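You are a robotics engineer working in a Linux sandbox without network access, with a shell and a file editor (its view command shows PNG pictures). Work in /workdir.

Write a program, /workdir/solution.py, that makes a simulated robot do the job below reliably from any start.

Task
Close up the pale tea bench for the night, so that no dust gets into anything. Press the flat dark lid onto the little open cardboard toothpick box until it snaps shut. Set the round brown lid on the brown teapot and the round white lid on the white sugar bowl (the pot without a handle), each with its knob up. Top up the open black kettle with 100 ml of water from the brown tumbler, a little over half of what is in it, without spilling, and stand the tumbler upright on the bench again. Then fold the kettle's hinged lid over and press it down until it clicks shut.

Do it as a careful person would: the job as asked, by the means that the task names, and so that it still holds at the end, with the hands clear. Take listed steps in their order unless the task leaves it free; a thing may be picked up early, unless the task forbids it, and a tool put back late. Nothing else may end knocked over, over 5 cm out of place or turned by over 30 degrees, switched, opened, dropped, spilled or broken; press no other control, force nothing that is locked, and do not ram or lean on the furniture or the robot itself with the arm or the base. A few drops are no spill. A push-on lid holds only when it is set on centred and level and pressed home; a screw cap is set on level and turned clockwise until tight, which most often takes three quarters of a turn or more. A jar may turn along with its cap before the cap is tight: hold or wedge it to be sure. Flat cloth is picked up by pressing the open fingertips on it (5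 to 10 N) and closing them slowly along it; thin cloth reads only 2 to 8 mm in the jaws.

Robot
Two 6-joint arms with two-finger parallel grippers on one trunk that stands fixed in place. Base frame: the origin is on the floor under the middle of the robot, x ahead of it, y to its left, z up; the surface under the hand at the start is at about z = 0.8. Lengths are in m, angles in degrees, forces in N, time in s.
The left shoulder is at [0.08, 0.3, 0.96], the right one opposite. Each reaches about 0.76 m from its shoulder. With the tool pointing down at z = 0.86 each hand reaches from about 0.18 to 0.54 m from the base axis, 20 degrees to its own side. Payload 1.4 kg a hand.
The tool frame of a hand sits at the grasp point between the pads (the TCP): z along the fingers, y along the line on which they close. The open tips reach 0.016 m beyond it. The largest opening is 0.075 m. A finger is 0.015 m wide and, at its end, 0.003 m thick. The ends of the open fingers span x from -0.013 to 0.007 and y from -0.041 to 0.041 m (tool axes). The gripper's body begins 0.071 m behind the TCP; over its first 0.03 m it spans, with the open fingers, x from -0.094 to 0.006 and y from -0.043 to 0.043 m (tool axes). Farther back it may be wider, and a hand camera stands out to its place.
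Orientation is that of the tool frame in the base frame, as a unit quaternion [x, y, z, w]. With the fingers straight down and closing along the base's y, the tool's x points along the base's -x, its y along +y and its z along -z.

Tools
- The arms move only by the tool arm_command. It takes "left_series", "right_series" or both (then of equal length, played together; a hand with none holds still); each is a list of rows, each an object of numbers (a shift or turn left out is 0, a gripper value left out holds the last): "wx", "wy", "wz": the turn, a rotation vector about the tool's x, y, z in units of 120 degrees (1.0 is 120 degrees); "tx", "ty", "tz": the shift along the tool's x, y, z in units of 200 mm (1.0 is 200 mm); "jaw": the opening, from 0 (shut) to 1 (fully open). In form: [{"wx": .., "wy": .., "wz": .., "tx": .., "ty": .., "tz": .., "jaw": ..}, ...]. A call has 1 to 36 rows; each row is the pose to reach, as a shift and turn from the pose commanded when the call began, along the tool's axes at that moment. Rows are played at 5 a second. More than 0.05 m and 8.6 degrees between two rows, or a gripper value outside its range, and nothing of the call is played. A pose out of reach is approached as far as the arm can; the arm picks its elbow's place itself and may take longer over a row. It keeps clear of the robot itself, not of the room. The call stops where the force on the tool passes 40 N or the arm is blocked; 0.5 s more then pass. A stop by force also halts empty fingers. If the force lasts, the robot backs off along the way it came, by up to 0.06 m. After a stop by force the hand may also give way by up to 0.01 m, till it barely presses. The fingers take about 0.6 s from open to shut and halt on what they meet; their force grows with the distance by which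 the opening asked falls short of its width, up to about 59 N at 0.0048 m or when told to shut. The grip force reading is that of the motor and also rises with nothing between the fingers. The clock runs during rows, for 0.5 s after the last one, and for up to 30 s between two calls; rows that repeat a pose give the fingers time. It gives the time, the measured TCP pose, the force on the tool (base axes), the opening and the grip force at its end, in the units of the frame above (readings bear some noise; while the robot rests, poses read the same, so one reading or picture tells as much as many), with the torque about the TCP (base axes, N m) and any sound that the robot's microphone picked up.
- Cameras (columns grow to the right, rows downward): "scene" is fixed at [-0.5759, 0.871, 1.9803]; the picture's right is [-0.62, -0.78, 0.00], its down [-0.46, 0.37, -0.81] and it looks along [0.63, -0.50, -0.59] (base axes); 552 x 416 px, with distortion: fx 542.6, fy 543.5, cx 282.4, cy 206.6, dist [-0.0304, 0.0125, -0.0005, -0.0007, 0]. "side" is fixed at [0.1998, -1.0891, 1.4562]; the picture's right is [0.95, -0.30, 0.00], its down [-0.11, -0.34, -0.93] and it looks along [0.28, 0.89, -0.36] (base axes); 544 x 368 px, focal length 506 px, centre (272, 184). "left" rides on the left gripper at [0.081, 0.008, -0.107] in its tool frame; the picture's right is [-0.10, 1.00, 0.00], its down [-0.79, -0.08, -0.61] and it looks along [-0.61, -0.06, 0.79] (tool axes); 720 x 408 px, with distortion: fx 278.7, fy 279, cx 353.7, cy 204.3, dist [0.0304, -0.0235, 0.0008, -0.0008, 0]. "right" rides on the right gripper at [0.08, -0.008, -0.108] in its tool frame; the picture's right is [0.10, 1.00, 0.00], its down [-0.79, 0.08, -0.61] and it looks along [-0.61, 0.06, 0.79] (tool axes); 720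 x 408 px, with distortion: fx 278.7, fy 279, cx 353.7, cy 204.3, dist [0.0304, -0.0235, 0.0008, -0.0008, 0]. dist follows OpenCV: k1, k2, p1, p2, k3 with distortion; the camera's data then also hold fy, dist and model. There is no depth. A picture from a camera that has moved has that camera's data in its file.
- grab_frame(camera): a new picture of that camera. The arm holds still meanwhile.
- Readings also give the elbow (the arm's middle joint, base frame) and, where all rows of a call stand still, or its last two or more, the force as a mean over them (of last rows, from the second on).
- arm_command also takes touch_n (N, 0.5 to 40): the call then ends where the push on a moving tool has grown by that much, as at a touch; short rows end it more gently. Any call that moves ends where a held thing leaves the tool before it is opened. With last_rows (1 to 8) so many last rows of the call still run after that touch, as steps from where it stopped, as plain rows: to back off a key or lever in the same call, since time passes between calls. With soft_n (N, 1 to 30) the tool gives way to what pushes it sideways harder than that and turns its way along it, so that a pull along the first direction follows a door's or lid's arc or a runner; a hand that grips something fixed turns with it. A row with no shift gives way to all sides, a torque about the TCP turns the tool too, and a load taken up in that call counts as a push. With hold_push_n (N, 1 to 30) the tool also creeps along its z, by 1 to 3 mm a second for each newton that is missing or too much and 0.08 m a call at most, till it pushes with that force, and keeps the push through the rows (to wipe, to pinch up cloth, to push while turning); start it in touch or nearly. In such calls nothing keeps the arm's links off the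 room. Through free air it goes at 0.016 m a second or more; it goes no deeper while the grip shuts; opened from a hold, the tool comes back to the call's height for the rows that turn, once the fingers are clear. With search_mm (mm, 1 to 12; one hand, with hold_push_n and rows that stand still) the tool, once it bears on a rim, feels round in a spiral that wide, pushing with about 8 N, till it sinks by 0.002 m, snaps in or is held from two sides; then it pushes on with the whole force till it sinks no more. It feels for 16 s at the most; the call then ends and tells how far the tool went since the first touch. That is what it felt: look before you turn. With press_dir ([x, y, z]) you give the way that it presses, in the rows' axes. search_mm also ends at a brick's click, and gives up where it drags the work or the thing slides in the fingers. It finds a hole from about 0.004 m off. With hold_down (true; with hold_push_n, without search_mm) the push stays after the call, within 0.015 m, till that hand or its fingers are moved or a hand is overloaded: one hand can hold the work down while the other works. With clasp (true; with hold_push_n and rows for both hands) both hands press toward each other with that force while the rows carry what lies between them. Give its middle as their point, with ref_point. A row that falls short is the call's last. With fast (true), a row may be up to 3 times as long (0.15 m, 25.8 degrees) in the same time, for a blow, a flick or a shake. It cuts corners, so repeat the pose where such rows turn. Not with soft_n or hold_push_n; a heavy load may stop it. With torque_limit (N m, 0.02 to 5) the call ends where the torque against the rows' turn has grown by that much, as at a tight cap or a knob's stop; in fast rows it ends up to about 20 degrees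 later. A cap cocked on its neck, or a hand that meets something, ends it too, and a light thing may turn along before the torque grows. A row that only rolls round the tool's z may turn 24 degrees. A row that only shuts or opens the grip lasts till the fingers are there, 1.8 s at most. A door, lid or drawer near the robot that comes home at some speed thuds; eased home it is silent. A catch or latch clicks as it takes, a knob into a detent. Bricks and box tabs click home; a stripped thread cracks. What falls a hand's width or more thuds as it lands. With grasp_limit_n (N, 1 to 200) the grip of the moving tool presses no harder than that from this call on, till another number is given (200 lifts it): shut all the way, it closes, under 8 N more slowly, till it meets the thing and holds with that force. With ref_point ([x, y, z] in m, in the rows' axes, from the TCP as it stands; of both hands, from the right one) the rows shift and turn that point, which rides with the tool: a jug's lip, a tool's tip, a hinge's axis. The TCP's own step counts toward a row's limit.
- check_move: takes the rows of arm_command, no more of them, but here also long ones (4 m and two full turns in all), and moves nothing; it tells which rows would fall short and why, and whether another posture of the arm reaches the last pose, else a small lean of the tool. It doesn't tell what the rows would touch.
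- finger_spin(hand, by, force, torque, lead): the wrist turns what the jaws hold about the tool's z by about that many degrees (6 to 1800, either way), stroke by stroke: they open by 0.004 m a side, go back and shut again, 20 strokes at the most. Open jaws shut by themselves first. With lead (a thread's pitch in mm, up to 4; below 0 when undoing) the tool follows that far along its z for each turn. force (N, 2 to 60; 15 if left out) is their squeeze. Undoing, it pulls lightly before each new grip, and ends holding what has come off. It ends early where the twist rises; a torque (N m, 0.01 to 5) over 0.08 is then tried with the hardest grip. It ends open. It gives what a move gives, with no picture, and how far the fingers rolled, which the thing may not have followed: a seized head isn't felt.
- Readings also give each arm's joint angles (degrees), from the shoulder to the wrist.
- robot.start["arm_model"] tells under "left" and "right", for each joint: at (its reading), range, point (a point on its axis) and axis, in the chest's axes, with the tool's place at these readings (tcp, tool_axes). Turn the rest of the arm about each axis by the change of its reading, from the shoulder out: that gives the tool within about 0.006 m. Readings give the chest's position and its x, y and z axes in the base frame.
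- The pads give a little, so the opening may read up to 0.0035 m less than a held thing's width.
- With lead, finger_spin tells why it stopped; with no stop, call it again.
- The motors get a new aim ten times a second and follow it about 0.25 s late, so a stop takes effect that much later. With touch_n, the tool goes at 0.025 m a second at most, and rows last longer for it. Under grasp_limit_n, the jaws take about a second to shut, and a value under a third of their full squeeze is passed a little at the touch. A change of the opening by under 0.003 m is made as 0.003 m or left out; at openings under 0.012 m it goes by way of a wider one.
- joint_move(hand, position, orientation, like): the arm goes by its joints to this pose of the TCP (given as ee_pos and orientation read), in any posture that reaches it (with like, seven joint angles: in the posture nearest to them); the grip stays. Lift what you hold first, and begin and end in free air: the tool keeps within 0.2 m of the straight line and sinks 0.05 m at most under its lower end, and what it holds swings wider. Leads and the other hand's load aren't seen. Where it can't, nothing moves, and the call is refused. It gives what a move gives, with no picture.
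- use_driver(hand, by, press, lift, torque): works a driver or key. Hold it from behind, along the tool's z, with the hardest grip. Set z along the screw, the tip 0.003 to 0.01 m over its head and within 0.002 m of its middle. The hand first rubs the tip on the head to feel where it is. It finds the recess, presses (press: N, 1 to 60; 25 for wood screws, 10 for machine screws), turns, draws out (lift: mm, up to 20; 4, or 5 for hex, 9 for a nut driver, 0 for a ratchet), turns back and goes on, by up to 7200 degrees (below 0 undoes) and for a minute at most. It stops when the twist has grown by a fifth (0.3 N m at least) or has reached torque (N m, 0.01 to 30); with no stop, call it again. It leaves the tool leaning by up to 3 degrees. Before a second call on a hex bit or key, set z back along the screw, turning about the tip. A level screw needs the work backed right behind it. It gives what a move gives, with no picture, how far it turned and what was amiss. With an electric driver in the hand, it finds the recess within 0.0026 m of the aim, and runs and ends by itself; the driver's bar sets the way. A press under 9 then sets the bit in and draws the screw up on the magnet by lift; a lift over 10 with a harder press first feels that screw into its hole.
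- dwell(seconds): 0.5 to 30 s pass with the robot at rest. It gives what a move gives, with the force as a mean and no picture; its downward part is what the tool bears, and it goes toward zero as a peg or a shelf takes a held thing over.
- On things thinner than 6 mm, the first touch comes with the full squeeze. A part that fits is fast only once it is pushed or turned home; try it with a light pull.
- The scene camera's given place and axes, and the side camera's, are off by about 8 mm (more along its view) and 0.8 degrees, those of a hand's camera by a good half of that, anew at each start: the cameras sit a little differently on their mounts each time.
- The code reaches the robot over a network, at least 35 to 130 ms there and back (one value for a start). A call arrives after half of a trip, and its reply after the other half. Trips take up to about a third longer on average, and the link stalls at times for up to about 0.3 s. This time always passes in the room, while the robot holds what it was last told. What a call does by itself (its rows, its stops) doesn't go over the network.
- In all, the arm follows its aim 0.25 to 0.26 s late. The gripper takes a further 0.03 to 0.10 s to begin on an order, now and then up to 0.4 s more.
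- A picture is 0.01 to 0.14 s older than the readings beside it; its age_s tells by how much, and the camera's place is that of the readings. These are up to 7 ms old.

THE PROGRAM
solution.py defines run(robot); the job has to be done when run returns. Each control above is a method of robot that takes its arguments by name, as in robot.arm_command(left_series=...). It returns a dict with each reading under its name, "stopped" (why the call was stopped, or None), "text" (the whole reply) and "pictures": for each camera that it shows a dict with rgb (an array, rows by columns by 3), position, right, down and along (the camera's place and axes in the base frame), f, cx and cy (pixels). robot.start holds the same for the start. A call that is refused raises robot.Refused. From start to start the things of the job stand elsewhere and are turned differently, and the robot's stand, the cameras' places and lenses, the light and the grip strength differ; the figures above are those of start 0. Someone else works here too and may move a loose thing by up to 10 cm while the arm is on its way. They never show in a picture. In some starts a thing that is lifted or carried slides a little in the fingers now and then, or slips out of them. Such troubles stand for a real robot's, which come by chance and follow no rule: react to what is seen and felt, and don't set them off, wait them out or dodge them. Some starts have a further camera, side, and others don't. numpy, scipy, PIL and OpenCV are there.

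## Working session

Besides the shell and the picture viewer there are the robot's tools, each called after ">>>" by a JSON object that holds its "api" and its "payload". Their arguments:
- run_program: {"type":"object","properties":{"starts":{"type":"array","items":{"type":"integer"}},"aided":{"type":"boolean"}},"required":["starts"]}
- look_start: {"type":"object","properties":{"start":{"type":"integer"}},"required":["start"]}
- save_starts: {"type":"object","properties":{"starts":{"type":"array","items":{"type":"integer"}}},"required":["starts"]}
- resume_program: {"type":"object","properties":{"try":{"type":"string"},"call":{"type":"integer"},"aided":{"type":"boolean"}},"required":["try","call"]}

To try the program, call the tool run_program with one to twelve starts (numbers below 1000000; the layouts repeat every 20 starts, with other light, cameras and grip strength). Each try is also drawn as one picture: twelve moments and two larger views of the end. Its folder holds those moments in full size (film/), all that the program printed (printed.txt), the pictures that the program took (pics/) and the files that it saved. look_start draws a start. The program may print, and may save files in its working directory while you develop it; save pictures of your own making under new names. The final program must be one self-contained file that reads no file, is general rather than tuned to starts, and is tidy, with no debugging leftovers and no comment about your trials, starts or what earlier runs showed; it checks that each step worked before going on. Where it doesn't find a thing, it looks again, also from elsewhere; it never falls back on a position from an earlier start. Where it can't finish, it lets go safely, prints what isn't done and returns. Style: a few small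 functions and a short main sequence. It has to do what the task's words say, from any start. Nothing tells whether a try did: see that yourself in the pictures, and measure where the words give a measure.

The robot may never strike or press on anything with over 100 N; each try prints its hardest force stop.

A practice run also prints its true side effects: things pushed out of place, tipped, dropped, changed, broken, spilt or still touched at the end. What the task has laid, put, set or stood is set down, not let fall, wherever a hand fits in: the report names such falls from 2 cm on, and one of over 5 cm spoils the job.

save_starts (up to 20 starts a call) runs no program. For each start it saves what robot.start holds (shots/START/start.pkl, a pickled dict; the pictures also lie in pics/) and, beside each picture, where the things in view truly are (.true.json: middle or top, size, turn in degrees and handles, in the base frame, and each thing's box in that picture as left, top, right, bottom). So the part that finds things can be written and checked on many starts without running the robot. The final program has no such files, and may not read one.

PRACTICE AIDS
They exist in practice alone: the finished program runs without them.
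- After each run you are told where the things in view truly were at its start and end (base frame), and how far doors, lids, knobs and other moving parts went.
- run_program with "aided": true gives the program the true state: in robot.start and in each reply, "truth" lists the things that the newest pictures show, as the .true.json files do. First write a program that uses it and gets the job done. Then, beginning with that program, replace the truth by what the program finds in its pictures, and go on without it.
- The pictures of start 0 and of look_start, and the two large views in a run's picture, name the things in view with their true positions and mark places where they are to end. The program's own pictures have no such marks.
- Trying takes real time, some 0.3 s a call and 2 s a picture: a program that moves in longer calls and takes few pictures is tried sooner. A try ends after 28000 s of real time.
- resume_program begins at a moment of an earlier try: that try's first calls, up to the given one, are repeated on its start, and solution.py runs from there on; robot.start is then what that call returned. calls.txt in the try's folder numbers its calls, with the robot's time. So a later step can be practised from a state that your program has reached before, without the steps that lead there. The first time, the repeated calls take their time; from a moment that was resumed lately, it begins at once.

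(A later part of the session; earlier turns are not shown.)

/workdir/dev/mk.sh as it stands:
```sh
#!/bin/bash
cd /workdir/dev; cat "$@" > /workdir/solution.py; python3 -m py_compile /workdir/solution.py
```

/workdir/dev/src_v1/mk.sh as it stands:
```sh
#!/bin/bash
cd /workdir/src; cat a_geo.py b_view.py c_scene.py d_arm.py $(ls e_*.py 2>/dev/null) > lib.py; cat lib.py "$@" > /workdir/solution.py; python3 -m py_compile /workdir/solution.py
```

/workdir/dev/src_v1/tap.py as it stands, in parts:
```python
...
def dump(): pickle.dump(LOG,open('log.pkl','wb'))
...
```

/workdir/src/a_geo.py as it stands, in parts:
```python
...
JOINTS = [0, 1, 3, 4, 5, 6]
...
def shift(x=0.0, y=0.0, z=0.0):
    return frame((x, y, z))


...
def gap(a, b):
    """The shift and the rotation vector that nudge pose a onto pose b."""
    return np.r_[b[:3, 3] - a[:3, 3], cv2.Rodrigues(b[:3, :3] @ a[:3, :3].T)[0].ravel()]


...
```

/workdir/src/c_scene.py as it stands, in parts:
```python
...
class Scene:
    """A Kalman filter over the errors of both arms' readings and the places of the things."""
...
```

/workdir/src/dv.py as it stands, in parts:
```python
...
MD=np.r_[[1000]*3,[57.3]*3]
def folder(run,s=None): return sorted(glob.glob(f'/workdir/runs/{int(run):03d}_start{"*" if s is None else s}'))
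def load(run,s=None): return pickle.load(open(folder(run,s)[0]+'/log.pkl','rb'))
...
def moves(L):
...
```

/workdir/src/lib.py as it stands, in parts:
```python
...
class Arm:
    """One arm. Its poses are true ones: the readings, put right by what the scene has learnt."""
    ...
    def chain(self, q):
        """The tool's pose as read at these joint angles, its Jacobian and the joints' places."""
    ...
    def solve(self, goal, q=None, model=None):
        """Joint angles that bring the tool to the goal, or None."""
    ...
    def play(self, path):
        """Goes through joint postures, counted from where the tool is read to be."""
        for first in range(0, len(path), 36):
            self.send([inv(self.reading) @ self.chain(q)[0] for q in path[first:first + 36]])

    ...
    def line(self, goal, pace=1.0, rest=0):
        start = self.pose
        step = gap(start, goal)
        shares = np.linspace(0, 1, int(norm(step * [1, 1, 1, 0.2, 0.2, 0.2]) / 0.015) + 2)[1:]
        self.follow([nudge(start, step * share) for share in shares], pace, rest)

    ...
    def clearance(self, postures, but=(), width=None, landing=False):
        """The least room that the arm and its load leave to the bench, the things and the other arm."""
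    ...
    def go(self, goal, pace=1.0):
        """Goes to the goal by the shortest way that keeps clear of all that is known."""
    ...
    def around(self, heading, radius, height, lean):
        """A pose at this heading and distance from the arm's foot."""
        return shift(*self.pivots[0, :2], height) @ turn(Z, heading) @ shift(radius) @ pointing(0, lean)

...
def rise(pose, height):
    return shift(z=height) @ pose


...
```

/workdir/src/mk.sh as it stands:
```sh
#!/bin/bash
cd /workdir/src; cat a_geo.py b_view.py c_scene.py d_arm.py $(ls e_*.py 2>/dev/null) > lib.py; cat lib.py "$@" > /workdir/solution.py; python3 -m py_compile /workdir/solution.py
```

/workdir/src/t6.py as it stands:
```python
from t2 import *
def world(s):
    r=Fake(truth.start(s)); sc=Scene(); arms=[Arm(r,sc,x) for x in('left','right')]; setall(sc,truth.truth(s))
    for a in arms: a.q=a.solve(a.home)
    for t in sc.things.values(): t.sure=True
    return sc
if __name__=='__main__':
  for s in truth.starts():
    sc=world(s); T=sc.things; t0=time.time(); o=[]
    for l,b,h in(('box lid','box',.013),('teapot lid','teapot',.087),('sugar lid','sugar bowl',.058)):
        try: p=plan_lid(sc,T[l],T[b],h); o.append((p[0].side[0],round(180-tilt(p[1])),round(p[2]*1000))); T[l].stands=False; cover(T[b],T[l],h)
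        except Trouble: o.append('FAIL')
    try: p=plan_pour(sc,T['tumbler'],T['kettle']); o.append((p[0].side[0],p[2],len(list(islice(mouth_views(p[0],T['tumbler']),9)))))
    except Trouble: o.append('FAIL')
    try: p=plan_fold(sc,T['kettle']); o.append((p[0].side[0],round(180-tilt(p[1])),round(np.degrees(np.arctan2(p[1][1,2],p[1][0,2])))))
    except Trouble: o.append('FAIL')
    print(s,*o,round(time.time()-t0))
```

```bash
cd /workdir/src; cat > t19.py <<'E'
from dv import *
run,s,i,j=sys.argv[1:5]; last={}
np.set_printoptions(precision=2,formatter={'float':lambda x:'%5.2f'%x})
for n,a,kw,q in moves(load(run,s)):
    qc=a.solve(a.command,a.q,lambda q:a.chain(q)[0])
    if qc is None: last.pop(a.side,None); continue
    if a.side in last and int(i)<=n<=int(j):
        q0,c0=last[a.side]; print(n,'dc',np.degrees(qc-c0)[:5],'dq',np.degrees(a.q-q0)[:5],'lag',np.degrees(qc-a.q)[:5])
    last[a.side]=(a.q,qc)
E
python3 t19.py 21 2 100 113; echo;python3 t19.py 21 2 120 133; echo; python3 t19.py 18 2 40 50
```

```text
100 dc [-0.47 18.23 -25.72  7.36 -0.08] dq [-0.58 18.39 -27.25  7.90  0.14] lag [-0.19  0.26  1.18 -1.05  0.03]
101 dc [ 0.13 -2.12  8.35 -5.34 -0.17] dq [ 0.09 -1.57  9.85 -6.12  0.05] lag [-0.15 -0.29 -0.32 -0.27 -0.19]
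102 dc [ 0.05 -1.51  2.45 -2.21 -0.21] dq [-0.05 -0.25  0.96 -1.39 -0.51] lag [-0.05 -1.54  1.16 -1.09  0.10]
103 dc [ 0.10 -1.23  1.43 -0.80  0.30] dq [ 0.07 -0.52  0.72 -0.07  0.14] lag [-0.02 -2.25  1.88 -1.82  0.27]
104 dc [ 0.03 -0.73  0.76 -0.75  0.16] dq [ 0.04 -1.42  2.63 -1.68  0.40] lag [-0.03 -1.55 -0.00 -0.88  0.04]
105 dc [-0.01  0.69 -1.87  0.94 -0.23] dq [-0.07 -0.03 -0.19 -0.06 -0.12] lag [ 0.02 -0.83 -1.68  0.12 -0.07]
106 dc [ 0.06  0.77 -1.79  1.05 -0.11] dq [ 0.02  0.17 -1.99  1.00 -0.19] lag [ 0.06 -0.22 -1.49  0.16  0.01]
107 dc [ 0.04  0.61  0.19  0.05  0.08] dq [ 0.12  0.03 -0.21  0.33  0.03] lag [-0.02  0.35 -1.09 -0.12  0.07]
108 dc [-0.08  0.57  0.42 -0.30  0.05] dq [-0.11 -0.18  1.63 -1.05  0.01] lag [ 0.01  1.10 -2.30  0.64  0.11]
109 dc [ 0.03  0.65 -0.32 -0.02  0.04] dq [ 0.06  1.00 -1.77  0.99  0.02] lag [-0.02  0.75 -0.85 -0.37  0.13]
110 dc [-0.03 -0.45  1.98 -1.45  0.03] dq [-0.00 -0.29  1.57 -1.39  0.02] lag [-0.05  0.58 -0.45 -0.44  0.15]
111 dc [-0.03 -0.26  1.54 -1.10  0.01] dq [-0.04  0.02  1.30 -2.21  0.08] lag [-0.04  0.30 -0.21  0.67  0.08]
112 dc [ 0.01 -0.39  1.21  0.24 -0.07] dq [-0.12  0.00  0.04  0.06 -0.21] lag [ 0.09 -0.09  0.95  0.86  0.22]
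113 dc [ 0.01  3.04 -12.82  9.78  0.00] dq [ 0.05  0.88 -7.47  9.05  0.09] lag [ 0.04  2.07 -4.40  1.59  0.13]

120 dc [-0.21 17.73 -25.23  7.27 -0.54] dq [-0.10 14.59 -22.70  5.60 -0.43] lag [-0.16  1.28 -2.13  0.46 -0.36]
121 dc [-0.10  1.37  3.95 -2.97  0.01] dq [-0.08  0.90  4.84 -3.47 -0.21] lag [-0.18  1.75 -3.03  0.96 -0.14]
122 dc [-0.03 -0.21  2.51 -2.22  0.23] dq [-0.04  1.10 -0.97  0.04  0.06] lag [-0.18  0.44  0.45 -1.29  0.03]
123 dc [ 0.00 -1.09  3.07 -2.05  0.18] dq [ 0.04 -0.25  3.05 -2.53  0.20] lag [-0.21 -0.40  0.47 -0.81  0.01]
124 dc [-0.04 -0.99  0.32  0.33 -0.01] dq [-0.02 -1.43  2.81 -1.64  0.07] lag [-0.23  0.04 -2.02  1.16 -0.06]
125 dc [-0.01  0.67 -2.96  2.21 -0.07] dq [ 0.04  0.26 -2.11  2.48 -0.05] lag [-0.29  0.45 -2.87  0.89 -0.09]
126 dc [-0.06  0.29 -0.60 -0.39 -0.02] dq [-0.12 -0.12 -0.84 -0.36 -0.18] lag [-0.23  0.86 -2.64  0.86  0.08]
127 dc [ 0.06  0.39  0.28 -0.05  0.17] dq [ 0.03  0.17 -0.34  0.47  0.14] lag [-0.20  1.08 -2.02  0.34  0.10]
128 dc [ 0.03  0.24  0.59 -0.50  0.02] dq [ 0.05  0.43 -0.33  0.15  0.00] lag [-0.21  0.90 -1.10 -0.32  0.12]
129 dc [-0.02 -0.29  1.65 -1.29  0.02] dq [-0.03  0.19  0.33 -0.50  0.13] lag [-0.20  0.42  0.22 -1.11  0.02]
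130 dc [ 0.01 -0.52  2.12 -1.53 -0.10] dq [ 0.01 -0.21  2.26 -2.06 -0.15] lag [-0.19  0.11  0.07 -0.57  0.06]
131 dc [ 0.01 -0.50  2.05 -1.48  0.05] dq [ 0.05 -0.12  1.71 -2.21  0.17] lag [-0.23 -0.26  0.41  0.15 -0.06]
132 dc [-0.04 -0.43  1.01  0.10 -0.12] dq [-0.12 -0.07  0.20 -0.15 -0.19] lag [-0.15 -0.62  1.23  0.41  0.02]
133 dc [ 0.08 -0.36  1.04  0.03  0.08] dq [ 0.07 -1.29  2.75 -1.60  0.02] lag [-0.13  0.32 -0.48  2.03  0.07]

40 dc [ 3.51  1.97  9.64 -11.59 -0.13] dq [ 3.06  1.84  9.36 -11.19 -0.12] lag [ 0.43  0.69  0.52 -0.43 -0.29]
41 dc [ 0.41  1.02  1.65 -2.65  0.04] dq [ 0.70  0.98  1.71 -2.80 -0.07] lag [ 0.15  0.73  0.46 -0.29 -0.18]
42 dc [-0.30  0.01 -0.03  0.14  0.13] dq [-0.06 -0.02  0.16 -0.14 -0.00] lag [-0.09  0.77  0.27 -0.01 -0.05]
43 dc [-0.24  0.04 -0.20  0.28  0.13] dq [-0.23  0.06 -0.08  0.09 -0.09] lag [-0.09  0.76  0.15  0.18  0.17]
44 dc [-0.00 -0.01 -0.12  0.19  0.22] dq [ 0.09 -0.05  0.17  0.11  0.45] lag [-0.19  0.79 -0.15  0.26 -0.07]
45 dc [-0.09  0.04 -0.30  0.09 -0.24] dq [-0.02  0.00 -0.01  0.07 -0.09] lag [-0.26  0.83 -0.44  0.28 -0.21]
46 dc [-0.07  0.04 -0.30  0.02 -0.15] dq [-0.06  0.17 -0.32  0.36 -0.27] lag [-0.28  0.69 -0.41 -0.07 -0.09]
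47 dc [-0.02 -0.15  0.05 -0.36  0.12] dq [-0.04  0.08 -0.12 -0.12  0.02] lag [-0.26  0.47 -0.24 -0.30  0.01]
48 dc [ 0.02  0.19  0.68 -1.16  0.10] dq [ 0.01 -0.00  0.07 -1.37  0.04] lag [-0.25  0.65  0.37 -0.09  0.07]
49 dc [ 0.01  0.28  0.75 -0.01  0.06] dq [-0.00 -0.03  1.11 -0.51 -0.01] lag [-0.24  0.96  0.01  0.40  0.14]
50 dc [ 0.01  0.66  0.10 -0.31  0.07] dq [ 0.06  0.21 -0.18  0.15  0.13] lag [-0.29  1.41  0.28 -0.06  0.08]
```

```bash
cd /workdir/src; cat > t20.py <<'E'
from dv import *
run,s,i,j=sys.argv[1:5]; last={}
np.set_printoptions(precision=2,formatter={'float':lambda x:'%5.2f'%x})
D=[];T={}
for n,a,kw,q in moves(load(run,s)):
    for t in q.get('truth',[]) or []: T[t['name']]=t
    raw=np.array(q[a.side+'_joint angles']); e=gap(a.chain(np.radians(raw)[JOINTS])[0],a.reading)*MD; D.append(e)
    if int(i)<=n<=int(j): print(n,raw,e,a.reading[:3,3]*1000,np.array(T['sugar bowl lid']['centre'])*1000)
print(np.std(D,0),np.mean(D,0))
E
python3 t20.py 21 2 101 112; python3 - <<'E'
from dv import *
L=load(21,2)
for name,kw,q in L[150:152]:
    if name=='arm_command': print(q['text'][:1500]); print({k:v for k,v in q.items() if k.startswith('right')}); break
E
```

```text
101 [17.60 65.90  0.00 32.00 33.40 93.70  3.70] [-0.16  0.07  0.74 -0.02 -0.09 -0.01] [694.70 -107.00 902.70] [699.00 -107.00 883.00]
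102 [17.50 65.70  0.00 32.70 32.10 93.30  3.50] [-0.80  0.76 -0.30 -0.02  0.05  0.15] [696.50 -105.70 902.40] [701.00 -106.00 883.00]
103 [17.60 64.90  0.00 34.00 31.70 93.40  3.50] [-0.35  0.44 -0.20 -0.04  0.06  0.09] [695.10 -105.70 903.40] [700.00 -106.00 884.00]
104 [17.70 63.60  0.00 36.40 30.20 93.70  3.50] [-0.07 -0.45  0.03 -0.03 -0.02 -0.09] [694.40 -106.60 905.30] [699.00 -108.00 886.00]
105 [17.60 63.50  0.00 36.40 30.00 93.70  3.50] [-0.22  0.23  0.16  0.01  0.02  0.06] [695.30 -106.80 907.10] [700.00 -107.00 888.00]
106 [17.60 63.60  0.00 34.50 31.00 93.40  3.60] [-0.02  0.16  0.00 -0.10 -0.02  0.04] [697.30 -105.30 916.60] [702.00 -106.00 898.00]
107 [17.70 63.70  0.00 34.20 31.30 93.50  3.60] [-0.46  0.49  0.01 -0.08  0.05  0.11] [696.40 -104.20 916.80] [702.00 -106.00 898.00]
108 [17.60 63.60  0.00 35.50 30.50 93.50  3.80] [-0.50  0.36 -0.74 -0.00  0.06  0.03] [695.70 -105.60 910.10] [701.00 -106.00 891.00]
109 [17.70 64.50  0.00 34.10 31.30 93.50  3.70] [ 0.01 -0.07  0.21 -0.06 -0.03  0.03] [696.50 -104.80 908.70] [702.00 -106.00 890.00]
110 [17.70 64.30  0.00 35.40 30.10 93.50  3.70] [-0.09 -0.17 -0.26 -0.08 -0.04  0.03] [696.70 -104.80 904.50] [702.00 -106.00 885.00]
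111 [17.60 64.20  0.00 37.00 27.60 93.50  3.60] [-0.42  0.38 -0.24 -0.01  0.09 -0.10] [700.00 -104.40 901.10] [705.00 -105.00 883.00]
112 [17.60 64.20  0.00 37.10 27.70 93.50  3.50] [ 0.16 -0.45  0.25  0.02  0.01  0.05] [700.00 -105.50 900.60] [705.00 -105.00 883.00]
[ 0.21  0.28  0.32  0.05  0.06  0.07] [-0.13  0.11  0.06  0.00 -0.00  0.00]
time_s: 208.6
left_ee_pos: [0.2603, 0.3007, 1.0218]
left_orientation: [0.019, 0.99, -0.012, 0.137]
left_ft_force: [0.1, 0.0, 1.0]
left_mean force: [0.24, 0.06, -0.25]
left_moment: [0.0, -0.03, 0.07]
left_grip_width: 0.0569
left_grip_force: 0.0
left_joint angles: [-1.2, -19.6, 0.0, 110.5, 73.4, 88.0, -3.1]
left_elbow: [-0.0091, 0.2989, 1.209]
right_ee_pos: [0.6952, -0.1034, 0.912]
right_orientation: [-0.097, 0.9, 0.054, 0.421]
right_ft_force: [-6.1, -2.3, -1.4]
right_mean force: [-8.57, -2.59, -1.33]
right_moment: [0.0, 0.0, 0.04]
right_grip_width: 0.0189
right_grip_force: 26.9
right_joint angles: [17.7, 64.3, 0.0, 33.6, 31.9, 93.4, 4.0]
right_elbow: [0.306, -0.221, 1.0739]
right joints allow a turn about the tool's z of: [110.0, -120.0]
chest position: [0.0001, -0.0001, 0.9599]
chest axes: [[1.0, 0.0, 0.0], [0.0, 1.0, 0.0], [0.0, 0.0, 1.0]]
{'right_ee_pos': [0.6952, -0.1034, 0.912], 'right_orientation': [-0.097, 0.9, 0.054, 0.421], 'right_ft_force': [-6.1, -2.3, -1.4], 'right_mean force': [-8.57, -2.59, -1.33], 'right_moment': [0.0, 0.0, 0.04], 'right_grip_width': 0.0189, 'right_grip_force': 26.9, 'right_joint angles': [17.7, 64.3, 0.0, 33.6, 31.9, 93.4, 4.0], 'right_elbow': [0.306, -0.221, 1.0739], "right joints allow a turn about the tool's z of": [110.0, -120.0]}
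```

```bash
cd /workdir/src; python3 - <<'E'
from dv import *
l=None
for n,a,kw,q in moves(load(21,2)):
    if 96<=n<=103 or 113<=n<=133:
        print(n,len(kw['right_series']),'cmd',a.command[:3,3]*1000,'read',a.reading[:3,3]*1000,'lag',gap(a.reading,a.command)*MD,'elb',q['right_joint angles'][3],a.force,'%.1f'%q['time_s'],[x[:100] for x in q['text'].splitlines() if not x.startswith(('left','right','chest','time','truth'))])
E
```

```text
96 16 cmd [ 660.7 -112.2  979. ] read [ 657.5 -111.9  978.3] lag [ 3.2 -0.3  0.7  0.2 -0.4 -0.2] elb 48.5 [-13.2  -3.3  -4.7] 174.2 []
97 3 cmd [ 660.9 -115.4  967.8] read [ 657.2 -112.5  968.3] lag [ 3.7 -2.9 -0.5  0.  -0.5 -0.5] elb 49.8 [1.  0.7 0.4] 175.4 []
100 6 cmd [ 699.8 -108.7  929.4] read [ 698.5 -106.6  937.8] lag [ 1.3 -2.1 -8.4 -0.3  0.3 -0.1] elb 22.0 [1.8 1.7 1.9] 177.6 []
101 3 cmd [ 697.1 -107.7  908.9] read [ 694.7 -107.   902.7] lag [ 2.4 -0.7  6.2  0.2 -0.8  0.2] elb 32.0 [3.3 1.3 0.4] 178.8 []
102 2 cmd [ 698.3 -106.2  914.5] read [ 696.5 -105.7  902.4] lag [ 1.8 -0.5 12.1  0.3 -1.4 -0.1] elb 32.7 [7.2 2.2 0.5] 179.8 []
103 3 cmd [ 697.7 -106.   920.3] read [ 695.1 -105.7  903.4] lag [ 2.6 -0.3 16.9  0.5 -2.1 -0.2] elb 34.0 [ 5.   1.6 -1.4] 181.0 []
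113 2 cmd [ 695.3 -106.5  922.5] read [ 691.  -107.9  919.1] lag [ 4.3  1.4  3.4  0.1 -0.7 -0. ] elb 29.1 [-6.6 -1.5 -2.2] 191.5 []
114 4 cmd [ 660.3 -114.   970.6] read [ 659.2 -116.1  960.3] lag [ 1.1  2.1 10.3  0.5 -1.5 -0.1] elb 49.0 [14.   4.1  1.5] 193.3 []
115 3 cmd [ 657.7 -113.4  978. ] read [ 656.2 -115.1  962.4] lag [ 1.5  1.7 15.6  0.6 -2.   0.1] elb 51.0 [8.2 2.1 0.9] 194.4 []
116 3 cmd [ 658.1 -113.7  983.3] read [ 656.  -115.   963.8] lag [ 2.1  1.3 19.5  0.9 -2.5  0.3] elb 50.6 [ 1.6 -0.6 -1.2] 195.6 []
117 3 cmd [ 658.6 -114.1  987.2] read [ 656.5 -114.8  967. ] lag [ 2.1  0.7 20.2  0.8 -2.5  0.3] elb 50.6 [ 5.   1.5 -1.2] 196.8 []
120 6 cmd [ 698.3 -102.   953.4] read [ 695.1 -102.2  953.9] lag [ 3.2  0.2 -0.5  0.4 -0.3  0.1] elb 27.3 [-6.8 -1.5 -2. ] 199.0 []
121 4 cmd [ 698.2 -103.2  918.2] read [ 694.1 -102.8  919. ] lag [ 4.1 -0.4 -0.8  0.3 -0.3 -0.1] elb 32.5 [-15.1  -4.6  -2.7] 200.4 []
122 2 cmd [ 699.  -104.   908.7] read [ 695.9 -102.9  913.4] lag [ 3.1 -1.1 -4.7  0.3 -0.3 -0.3] elb 31.9 [4.8 2.5 1. ] 201.4 []
123 3 cmd [ 698.  -104.8  904.8] read [ 695.7 -102.9  901.5] lag [ 2.3 -1.9  3.3  0.3 -0.7 -0.3] elb 35.2 [3.7 1.8 1. ] 202.6 []
124 3 cmd [ 697.1 -105.6  912.8] read [ 694.2 -103.8  902. ] lag [ 2.9 -1.8 10.8  0.2 -0.8 -0.1] elb 37.9 [ 6.8  2.9 -0.5] 203.8 []
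125 3 cmd [ 697.7 -105.5  920.2] read [ 692.1 -103.9  907.3] lag [ 5.6 -1.6 12.9  0.4 -1.5 -0.1] elb 35.9 [-0.7 -1.4 -1.8] 205.0 []
126 3 cmd [ 700.5 -105.3  922.4] read [ 695.9 -103.6  915.6] lag [ 4.6 -1.7  6.8  0.1 -0.9 -0.2] elb 34.7 [2.1 1.3 0.2] 206.2 []
127 3 cmd [ 699.6 -105.4  916.1] read [ 695.3 -104.   914.9] lag [ 4.3 -1.4  1.2  0.1 -0.6 -0.2] elb 34.5 [-3.1 -1.7 -0.8] 207.4 []
128 3 cmd [ 699.3 -105.1  910.6] read [ 695.2 -103.4  912. ] lag [ 4.1 -1.7 -1.4  0.1 -0.5 -0.3] elb 33.6 [-6.1 -2.3 -1.4] 208.6 []
129 1 cmd [ 699.1 -105.4  905.6] read [ 695.9 -103.9  908.9] lag [ 3.2 -1.5 -3.3  0.1 -0.4 -0.2] elb 34.3 [1.4 0.5 0.7] 209.3 []
130 1 cmd [ 698.2 -105.2  900.6] read [ 696.  -103.4  900.8] lag [ 2.2 -1.8 -0.2  0.1 -0.4 -0.3] elb 36.5 [-7.3 -1.9 -0.3] 210.2 []
131 1 cmd [ 697.2 -105.5  895.6] read [ 697.9 -102.7  896. ] lag [-0.7 -2.8 -0.4 -0.   0.3 -0.2] elb 38.6 [9.8 2.9 0.7] 211.0 []
132 1 cmd [ 694.3 -106.5  892.9] read [ 698.1 -103.5  895.8] lag [-3.8 -3.  -2.9 -0.3  1.  -0.2] elb 38.9 [6.9 3.4 0.6] 211.8 []
133 1 cmd [ 691.1 -106.7  889.4] read [ 695.8 -103.5  895.1] lag [-4.7 -3.2 -5.7 -0.5  1.8 -0.3] elb 41.2 [-10.   -3.1  -1.1] 212.6 []
```

```bash
cd /workdir/src; cat > x6.py <<'E'

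import pickle
def run(robot):
    scene=Scene(); arms=[Arm(robot,scene,s) for s in('left','right')]; a=arms[1]; R=[]
    a.line(shift(-0.02,0,0.06)@a.pose); a.line(a.home)
    for k,(rad,lean,z) in enumerate(((.62,51,1.03),(.56,40,1.03),(.36,0,.98))):
        top=a.around(10,rad,z+.045,lean)
        for rows in (2,4,7,12,20):
            for rep in range(2):
                a.go(shift(-.02,0.01*rep,.02)@top); 
                for h in (0,-.012,-.022,-.030,-.036,-.041,-.045):
                    g=rise(top,h); q=a.solve(g)
                    if q is None: continue
                    s=np.linspace(0,1,(rows if h else max(rows,6))+1)[1:]; s=s*s*(3-2*s)
                    a.play([a.q+(q-a.q)*x for x in s]+[q])
                    R.append((k,rows,rep,h,gap(g,a.pose),gap(a.reading,a.command),a.q))
    pickle.dump(R,open('R.pkl','wb'))
E
./mk.sh x6.py
```

```text
(no output)
```

>>> {"api": "run_program", "payload": {"starts": [2]}}

```text
start 2: the program crashed; ended at 4 s after 2 calls; force stops 0; side effects: none; picture: runs/022_start2/film.png
truly, at the start (base frame, m): empty toothpick box middle [0.408, 0.073, 0.81], turned 57.0 degrees; teapot lid middle [0.414, -0.223, 0.816], turned -40.0 degrees; brown teapot middle [0.562, -0.295, 0.847], turned 108.0 degrees; sugar bowl lid middle [0.408, -0.049, 0.818], turned 41.0 degrees; sugar bowl middle [0.702, -0.103, 0.832], turned 149.0 degrees; smoked tumbler middle [0.58, 0.28, 0.865], turned 90.0 degrees; kettle middle [0.64, 0.087, 0.914], turned -90.0 degrees; tea bench top [0.58, -0.15, 0.8], turned 90.0 degrees; kettle lid middle [0.641, 0.065, 1.072], turned to 82.0 degrees (shut 0.0, open 82.0); white guest towel middle [0.474, 0.34, 0.812], its own corners [[0.528, 0.278, 0.803],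 [0.531, 0.283, 0.809], [0.553, 0.297, 0.807], [0.529, 0.276, 0.819]], 29% lying open; toothpick box lid middle [0.43, 0.18, 0.804], turned 90.0 degrees; blue teacup middle [0.5, -0.55, 0.836], turned -140.0 degrees; kettle switch middle [0.543, 0.063, 0.838], turned to 0.0 degrees (shut 0.0, open 14.0); towel warmer switch middle [0.588, 0.54, 0.834], turned to -7.0 degrees (shut -7.0, open 7.0); kettle base middle [0.64, 0.118, 0.811], turned -90.0 degrees; tea tray middle [0.54, -0.64, 0.825], turned 90.0 degrees
truly, at the end (base frame, m): empty toothpick box middle [0.408, 0.073, 0.81], turned 57.0 degrees; teapot lid middle [0.414, -0.223, 0.816], turned -40.0 degrees; brown teapot middle [0.562, -0.295, 0.847], turned 108.0 degrees; sugar bowl lid middle [0.408, -0.049, 0.818], turned 41.0 degrees; sugar bowl middle [0.702, -0.103, 0.832], turned 149.0 degrees; smoked tumbler middle [0.58, 0.28, 0.865], turned 90.0 degrees; kettle middle [0.64, 0.087, 0.914], turned -90.0 degrees; tea bench top [0.58, -0.15, 0.8], turned 90.0 degrees; kettle lid middle [0.641, 0.065, 1.072], turned to 82.0 degrees (shut 0.0, open 82.0); white guest towel middle [0.474, 0.34, 0.812], its own corners [[0.528, 0.278, 0.803], [0.531, 0.283, 0.809], [0.553, 0.297, 0.807], [0.529, 0.276, 0.819]], 29% lying open; toothpick box lid middle [0.43, 0.18, 0.804], turned 90.0 degrees; kettle switch middle [0.543, 0.063, 0.838], turned to 0.0 degrees (shut 0.0, open 14.0); towel warmer switch middle [0.588, 0.54, 0.834], turned to -7.0 degrees (shut -7.0, open 7.0); kettle base middle [0.64, 0.118, 0.811], turned -90.0 degrees; blue teacup middle [0.5, -0.55, 0.836], turned -140.0 degrees; towel chest top drawer middle [0.565, 0.61, 0.646], slid to 0.0 (shut 0.0, open 0.37)
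truly, parts that move: kettle lid turns from 0 (shut) to 82 (open) degrees: 82 at the start, 82 to 82 on the way, 82 at the end; kettle switch turns from 0 (shut) to 14 (open) degrees: 0 at the start, 0 to 0 on the way, 0 at the end; towel warmer switch turns from -7 (shut) to 7 (open) degrees: -7 at the start, -7 to -7 on the way, -7 at the end; towel chest top drawer slides from 0 (shut) to 370 (open) mm: 0 at the start, 0 to 0 on the way, 0 at the end
Traceback (most recent call last):
  File "solution.py", line 1213, in run
    a.go(shift(-.02,0.01*rep,.02)@top);
    ~~~~^^^^^^^^^^^^^^^^^^^^^^^^^^^^^^
  File "solution.py", line 634, in go
    raise Trouble(f"a pose is out of the {self.side} arm's reach")
<run_path>.Trouble: a pose is out of the right arm's reach
```

```bash
cd /workdir/src; python3 - <<'E'
from dv import *
R=pickle.load(open(folder(22)[0]+'/R.pkl','rb'))
for k in range(3):
  for rows in (2,4,7,12,20):
    for rep in range(2):
        E=np.array([r[4][:3]*1000 for r in R if r[:3]==(k,rows,rep)])
        if len(E): print(k,rows,'x',E[:,0],'y',E[:,1],'z',E[:,2])
E
```

```text
Traceback (most recent call last):
  File "<stdin>", line 2, in <module>
FileNotFoundError: [Errno 2] No such file or directory: '/workdir/runs/022_start2/R.pkl'
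```

```bash
cd /workdir/src; python3 - <<'E'
from t6 import *
sc=world(2); a=sc.arms[1]
for rad,lean,z in((.62,58,.99),(.6,55,.99),(.54,45,.99),(.36,0,.92)):
    q=a.solve(a.around(10,rad,z+.045,lean)); q2=a.solve(a.around(10,rad,z,lean)); print(None if q is None else np.degrees(q),None if q2 is None else a.clearance([q2]))
E
sed -i 's/((.62,51,1.03),(.56,40,1.03),(.36,0,.98))/((.62,58,.99),(.54,45,.99),(.36,0,.92))/' x6.py; ./mk.sh x6.py
```

```text
[10.  40.1 55.  26.9 90.   0. ] 0.06093019280838501
[10.  37.  58.  29.9 90.   0. ] 0.06817634754215568
[10.  30.4 62.3 42.3 90.   0. ] 0.08300862963244351
[10.  30.1 69.8 80.1 90.   0. ] 0.026823520699956728
```

>>> {"api": "run_program", "payload": {"starts": [2], "aided": true}}

```text
start 2: the program ran to its end; ended at 604 s after 242 calls; force stops 0; side effects: none; picture: runs/023_start2/film.png
truly, at the start (base frame, m): empty toothpick box middle [0.408, 0.073, 0.81], turned 57.0 degrees; teapot lid middle [0.414, -0.223, 0.816], turned -40.0 degrees; brown teapot middle [0.562, -0.295, 0.847], turned 108.0 degrees; sugar bowl lid middle [0.408, -0.049, 0.818], turned 41.0 degrees; sugar bowl middle [0.702, -0.103, 0.832], turned 149.0 degrees; smoked tumbler middle [0.58, 0.28, 0.865], turned 90.0 degrees; kettle middle [0.64, 0.087, 0.914], turned -90.0 degrees; tea bench top [0.58, -0.15, 0.8], turned 90.0 degrees; kettle lid middle [0.641, 0.065, 1.072], turned to 82.0 degrees (shut 0.0, open 82.0); white guest towel middle [0.474, 0.34, 0.812], its own corners [[0.528, 0.278, 0.803], [0.531, 0.283, 0.809], [0.553, 0.297, 0.807], [0.529, 0.276, 0.819]], 29% lying open; toothpick box lid middle [0.43, 0.18, 0.804], turned 90.0 degrees; blue teacup middle [0.5, -0.55, 0.836], turned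 -140.0 degrees; kettle switch middle [0.543, 0.063, 0.838], turned to 0.0 degrees (shut 0.0, open 14.0); towel warmer switch middle [0.588, 0.54, 0.834], turned to -7.0 degrees (shut -7.0, open 7.0); kettle base middle [0.64, 0.118, 0.811], turned -90.0 degrees; tea tray middle [0.54, -0.64, 0.825], turned 90.0 degrees
truly, at the end (base frame, m): empty toothpick box middle [0.408, 0.073, 0.81], turned 57.0 degrees; teapot lid middle [0.414, -0.223, 0.816], turned -40.0 degrees; brown teapot middle [0.562, -0.295, 0.847], turned 108.0 degrees; sugar bowl lid middle [0.408, -0.049, 0.818], turned 41.0 degrees; sugar bowl middle [0.702, -0.103, 0.832], turned 149.0 degrees; smoked tumbler middle [0.58, 0.28, 0.865], turned 90.0 degrees; kettle middle [0.64, 0.087, 0.914], turned -90.0 degrees; tea bench top [0.58, -0.15, 0.8], turned 90.0 degrees; kettle lid middle [0.641, 0.065, 1.072], turned to 82.0 degrees (shut 0.0, open 82.0); white guest towel middle [0.474, 0.34, 0.812], its own corners [[0.528, 0.278, 0.803], [0.531, 0.283, 0.809], [0.553, 0.297, 0.807], [0.529, 0.276, 0.819]], 29% lying open; toothpick box lid middle [0.43, 0.18, 0.804], turned 90.0 degrees; kettle switch middle [0.543, 0.063, 0.838], turned to 0.0 degrees (shut 0.0, open 14.0); towel warmer switch middle [0.588, 0.54, 0.834], turned to -7.0 degrees (shut -7.0, open 7.0); kettle base middle [0.64, 0.118, 0.811], turned -90.0 degrees; blue teacup middle [0.5, -0.55, 0.836], turned -140.0 degrees; dial middle [0.82, -0.16, 0.848], turned to 0.0 degrees (shut 0.0, open 355.0)
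truly, parts that move: kettle lid turns from 0 (shut) to 82 (open) degrees: 82 at the start, 82 to 82 on the way, 82 at the end; kettle switch turns from 0 (shut) to 14 (open) degrees: 0 at the start, 0 to 0 on the way, 0 at the end; towel warmer switch turns from -7 (shut) to 7 (open) degrees: -7 at the start, -7 to -7 on the way, -7 at the end; towel chest top drawer slides from 0 (shut) to 370 (open) mm: 0 at the start, 0 to 0 on the way, 0 at the end; dial turns from 0 (shut) to 355 (open) degrees: 0 at the start, 0 to 0 on the way, 0 at the end
```

```bash
cd /workdir/src; python3 - <<'E'
from dv import *
R=pickle.load(open(folder(23)[0]+'/R.pkl','rb'))
for k in range(3):
  for rows in (2,4,7,12,20):
    for rep in range(2):
        E=np.array([r[4][:3]*1000 for r in R if r[:3]==(k,rows,rep)])
        if len(E): print(k,rows,'x',E[:,0],'y',E[:,1],'z',E[:,2])
E
```

```text
0 2 x [-0.7  2.4  1.7 -1.   0.4 -0.3  0.2] y [ 2.2  2.3  0.4 -1.5 -0.2 -0.4 -0.4] z [-0.5 -1.3 -3.8 -7.9  1.3  1.1  2.1]
0 2 x [-6.4  2.9  1.  -0.6  0.4 -0.1  0.1] y [ 0.5  0.9 -0.1  0.2 -0.5 -0.7 -0.3] z [13.3  7.1 -1.  -8.4 -2.1 -4.6 -0.5]
0 4 x [-0.7  0.4  0.1  0.4 -0.2 -0.2  0.4] y [ 0.6  0.3  1.1  0.4  0.   0.7 -0.7] z [16.6 -0.6 -7.  -3.  -2.1 -0.7  1.9]
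0 4 x [-1.6 -0.9 -0.1  0.2  1.1 -0.4  0. ] y [ 2.7 -0.6 -0.1 -0.3  0.  -0.2 -0.6] z [14.9 -0.6  5.   0.2  0.2 -6.7 -5.9]
0 7 x [-5.4  1.2  0.9  0.5  0.3 -0.5  0.4] y [ 0.5  1.4  1.   0.  -0.4  0.6 -0.3] z [14.5  5.2 -4.2 -0.1 -9.4 -4.1 -0.1]
0 7 x [-3.8  2.5  0.6  0.2 -0.2  0.   0. ] y [ 1.8 -0.3  0.4  0.3 -0.2  0.3 -0.2] z [14.3  4.1 -5.9 -3.4 -5.7 -1.1  0. ]
0 12 x [-3.6  1.   0.6  0.1  0.2  0.6 -0.1] y [-0.2  0.6  0.8  0.3 -0.1  0.3 -0.6] z [14.6  5.4 -2.4 -6.  -2.3 -3.1 -1. ]
0 12 x [-4.3  1.2  1.1  0.2  0.3  0.6 -1.1] y [ 1.2  0.4 -0.1 -0.7 -1.5 -0.2  0.6] z [15.9  5.8 -4.4 -4.4 -6.6 -1.8  0.2]
0 20 x [-4.5  0.4 -0.5  0.4  0.2  0.3  0.4] y [ 1.1  0.3  0.   0.   0.2  0.4 -0.1] z [16.6  5.  -4.3 -4.  -4.5 -4.6  0.4]
0 20 x [-5.3  2.6  0.3  0.4  0.   0.5 -0.5] y [ 1.6  0.3  0.2 -0.4 -0.8 -0.2  0. ] z [15.5  4.5 -6.8 -8.1 -1.   2.  -0.2]
1 2 x [-5.9  1.   0.2 -0.8  0.3  1.4  0.3] y [-0.2  1.   0.3 -0.6 -0.3  0.   0.3] z [10.4  4.7 -2.  -6.2 -3.5  0.2 -0.5]
1 2 x [-3.7  2.8  0.8  0.6  0.4  1.  -0.2] y [ 0.9 -0.8 -0.8  0.3  0.6  0.4  0.3] z [11.7  4.  -1.6 -3.1 -3.7 -1.  -2.6]
1 4 x [-4.8  3.  -0.2  1.4  0.5 -0.9  0.4] y [-0.1  1.2  0.8  0.7  0.5  0.8 -0.5] z [11.3  5.  -5.4  1.4 -7.1 -3.5  2. ]
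1 4 x [-4.8  3.8  1.   0.1  0.5 -0.4 -0.7] y [ 1.6  1.  -0.3 -0.6  0.4 -0.2 -1.2] z [11.7  4.6 -5.5 -6.2 -1.6  0.7  2.3]
1 7 x [-6.6  4.1  0.7  0.1  0.4  0.2  0.1] y [-0.2  1.6  0.8  0.2 -0.3 -0.4 -0.6] z [ 9.8  7.  -5.2 -5.8 -2.2 -0.   0.9]
1 7 x [-4.5  2.9  0.6  0.9 -0.7  0.1  0.5] y [ 2.8  0.7  0.  -0.4 -0.7  0.7  0.2] z [11.2  6.  -1.3 -0.9 -9.6 -3.6  2.2]
1 12 x [-5.4  2.8  1.3  0.6 -0.3  0.  -0.6] y [ 0.   0.8 -0.3  0.4  0.4  0.5  0.8] z [11.5  4.  -6.  -2.7 -1.6  0.4 -1.7]
1 12 x [-4.6  3.1  0.   1.7 -0.5 -1.   0.2] y [ 0.6  0.9  0.4 -0.3 -0.2 -0.4  0. ] z [12.5  5.  -9.3 -3.  -0.8  0.9  3.5]
1 20 x [-2.9  2.7  0.2 -0.4  0.5  0.2 -0.2] y [ 0.7  0.7  0.2 -0.2  0.9  0.3 -0.2] z [12.   3.  -4.6 -1.8 -1.4 -2.3 -0.7]
1 20 x [-7.   3.5  0.7  0.5  0.3  0.2 -0.1] y [ 1.7  0.5 -0.7 -0.6  0.3 -0.4 -0.1] z [12.8  3.9 -7.8 -4.3  0.7  2.6  0.4]
2 2 x [-3.2  2.2 -0.3  1.  -0.3  0.2  1.3] y [ 2.1 -0.  -1.8 -0.2 -0.8  0.6  0.2] z [ 7.1  2.4 -1.   1.3 -1.8 -0.7  1.1]
2 2 x [-3.   3.   0.3 -1.1  0.9 -0.8 -0.6] y [ 2.2  1.3  1.1  0.5 -0.4 -0.6  0.1] z [ 7.4  3.9  0.2 -1.9  0.3 -2.7  0.3]
2 4 x [-0.8  0.7  1.4 -1.2  0.1  0.8  0.2] y [ 0.7  1.2  0.5 -0.8 -0.1  0.2 -0.2] z [10.1 -0.2  1.4 -1.4  0.8 -1.5 -1. ]
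2 4 x [-1.3  0.1  0.4  1.  -1.2 -0.3  2.1] y [ 3.4  1.3 -0.9 -0.8 -0.7  0.1  0.5] z [ 8.7  3.1 -0.7 -0.4 -2.1  0.7  1.9]
2 7 x [-1.7  2.3  0.6 -0.5 -0.1  0.1  0.7] y [ 0.7  1.   0.3 -0.7 -0.4 -0.5 -0.2] z [ 6.5  1.1 -0.2  0.   1.6 -0.6  0.7]
2 7 x [-0.6  1.7 -0.  -0.6  0.2  1.  -0.1] y [ 3.1  0.5 -0.2 -0.7 -0.2 -0.2  0.1] z [ 7.1  1.7  0.3  1.3 -2.8  0.6 -2.8]
2 12 x [ 1.2  2.1 -0.5  0.5 -0.2 -0.5  0.4] y [-0.  -0.1 -0.4  0.4  1.2 -0.2 -0.4] z [ 9.1  0.3 -0.5  1.6  0.6 -0.6  0.8]
2 12 x [-2.1  1.1  2.   0.6 -0.5  0.2 -0.6] y [ 2.3  0.2 -0.5 -0.  -0.4 -0.1  0.1] z [ 8.5  2.9 -1.1  0.3 -1.   1.2 -2.7]
2 20 x [-2.2  1.9 -0.1 -0.2 -0.3 -0.1 -0. ] y [ 0.5  1.5  0.3 -0.  -0.2 -0.1  0.1] z [ 9.1  1.8 -0.1 -0.8 -1.2  0.5  0.3]
2 20 x [-3.6  2.1  1.4 -0.   0.4 -0.5 -0. ] y [ 3.2 -1.3 -1.1 -1.   0.2 -0.5  0.5] z [ 9.4 -0.2 -1.1  1.   1.3  0.3  0.8]
```

```bash
cd /workdir; ls src; wc -l src/[a-e]_*.py; cat src/mk.sh
```

```text
J.pkl
K.pkl
Q.pkl
V.pkl
a_geo.py
b_view.py
c_scene.py
d_arm.py
dv.py
e_job.py
e_pour.py
ed.py
lib.py
mk.sh
mv.py
rel.py
t0.py
t1.py
t10.py
t11.py
t12.py
t13.py
t14.py
t15.py
t16.py
t17.py
t18.py
t19.py
t2.py
t20.py
t3.py
t4.py
t5.py
t6.py
t7.py
t8.py
t9.py
tap.py
tr.py
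x1.py
x2.py
x3.py
x4.py
x5.py
x6.py
  150 src/a_geo.py
  156 src/b_view.py
  160 src/c_scene.py
  209 src/d_arm.py
  303 src/e_job.py
  225 src/e_pour.py
 1203 total
#!/bin/bash
cd /workdir/src; cat a_geo.py b_view.py c_scene.py d_arm.py $(ls e_*.py 2>/dev/null) > lib.py; cat lib.py "$@" > /workdir/solution.py; python3 -m py_compile /workdir/solution.py
```

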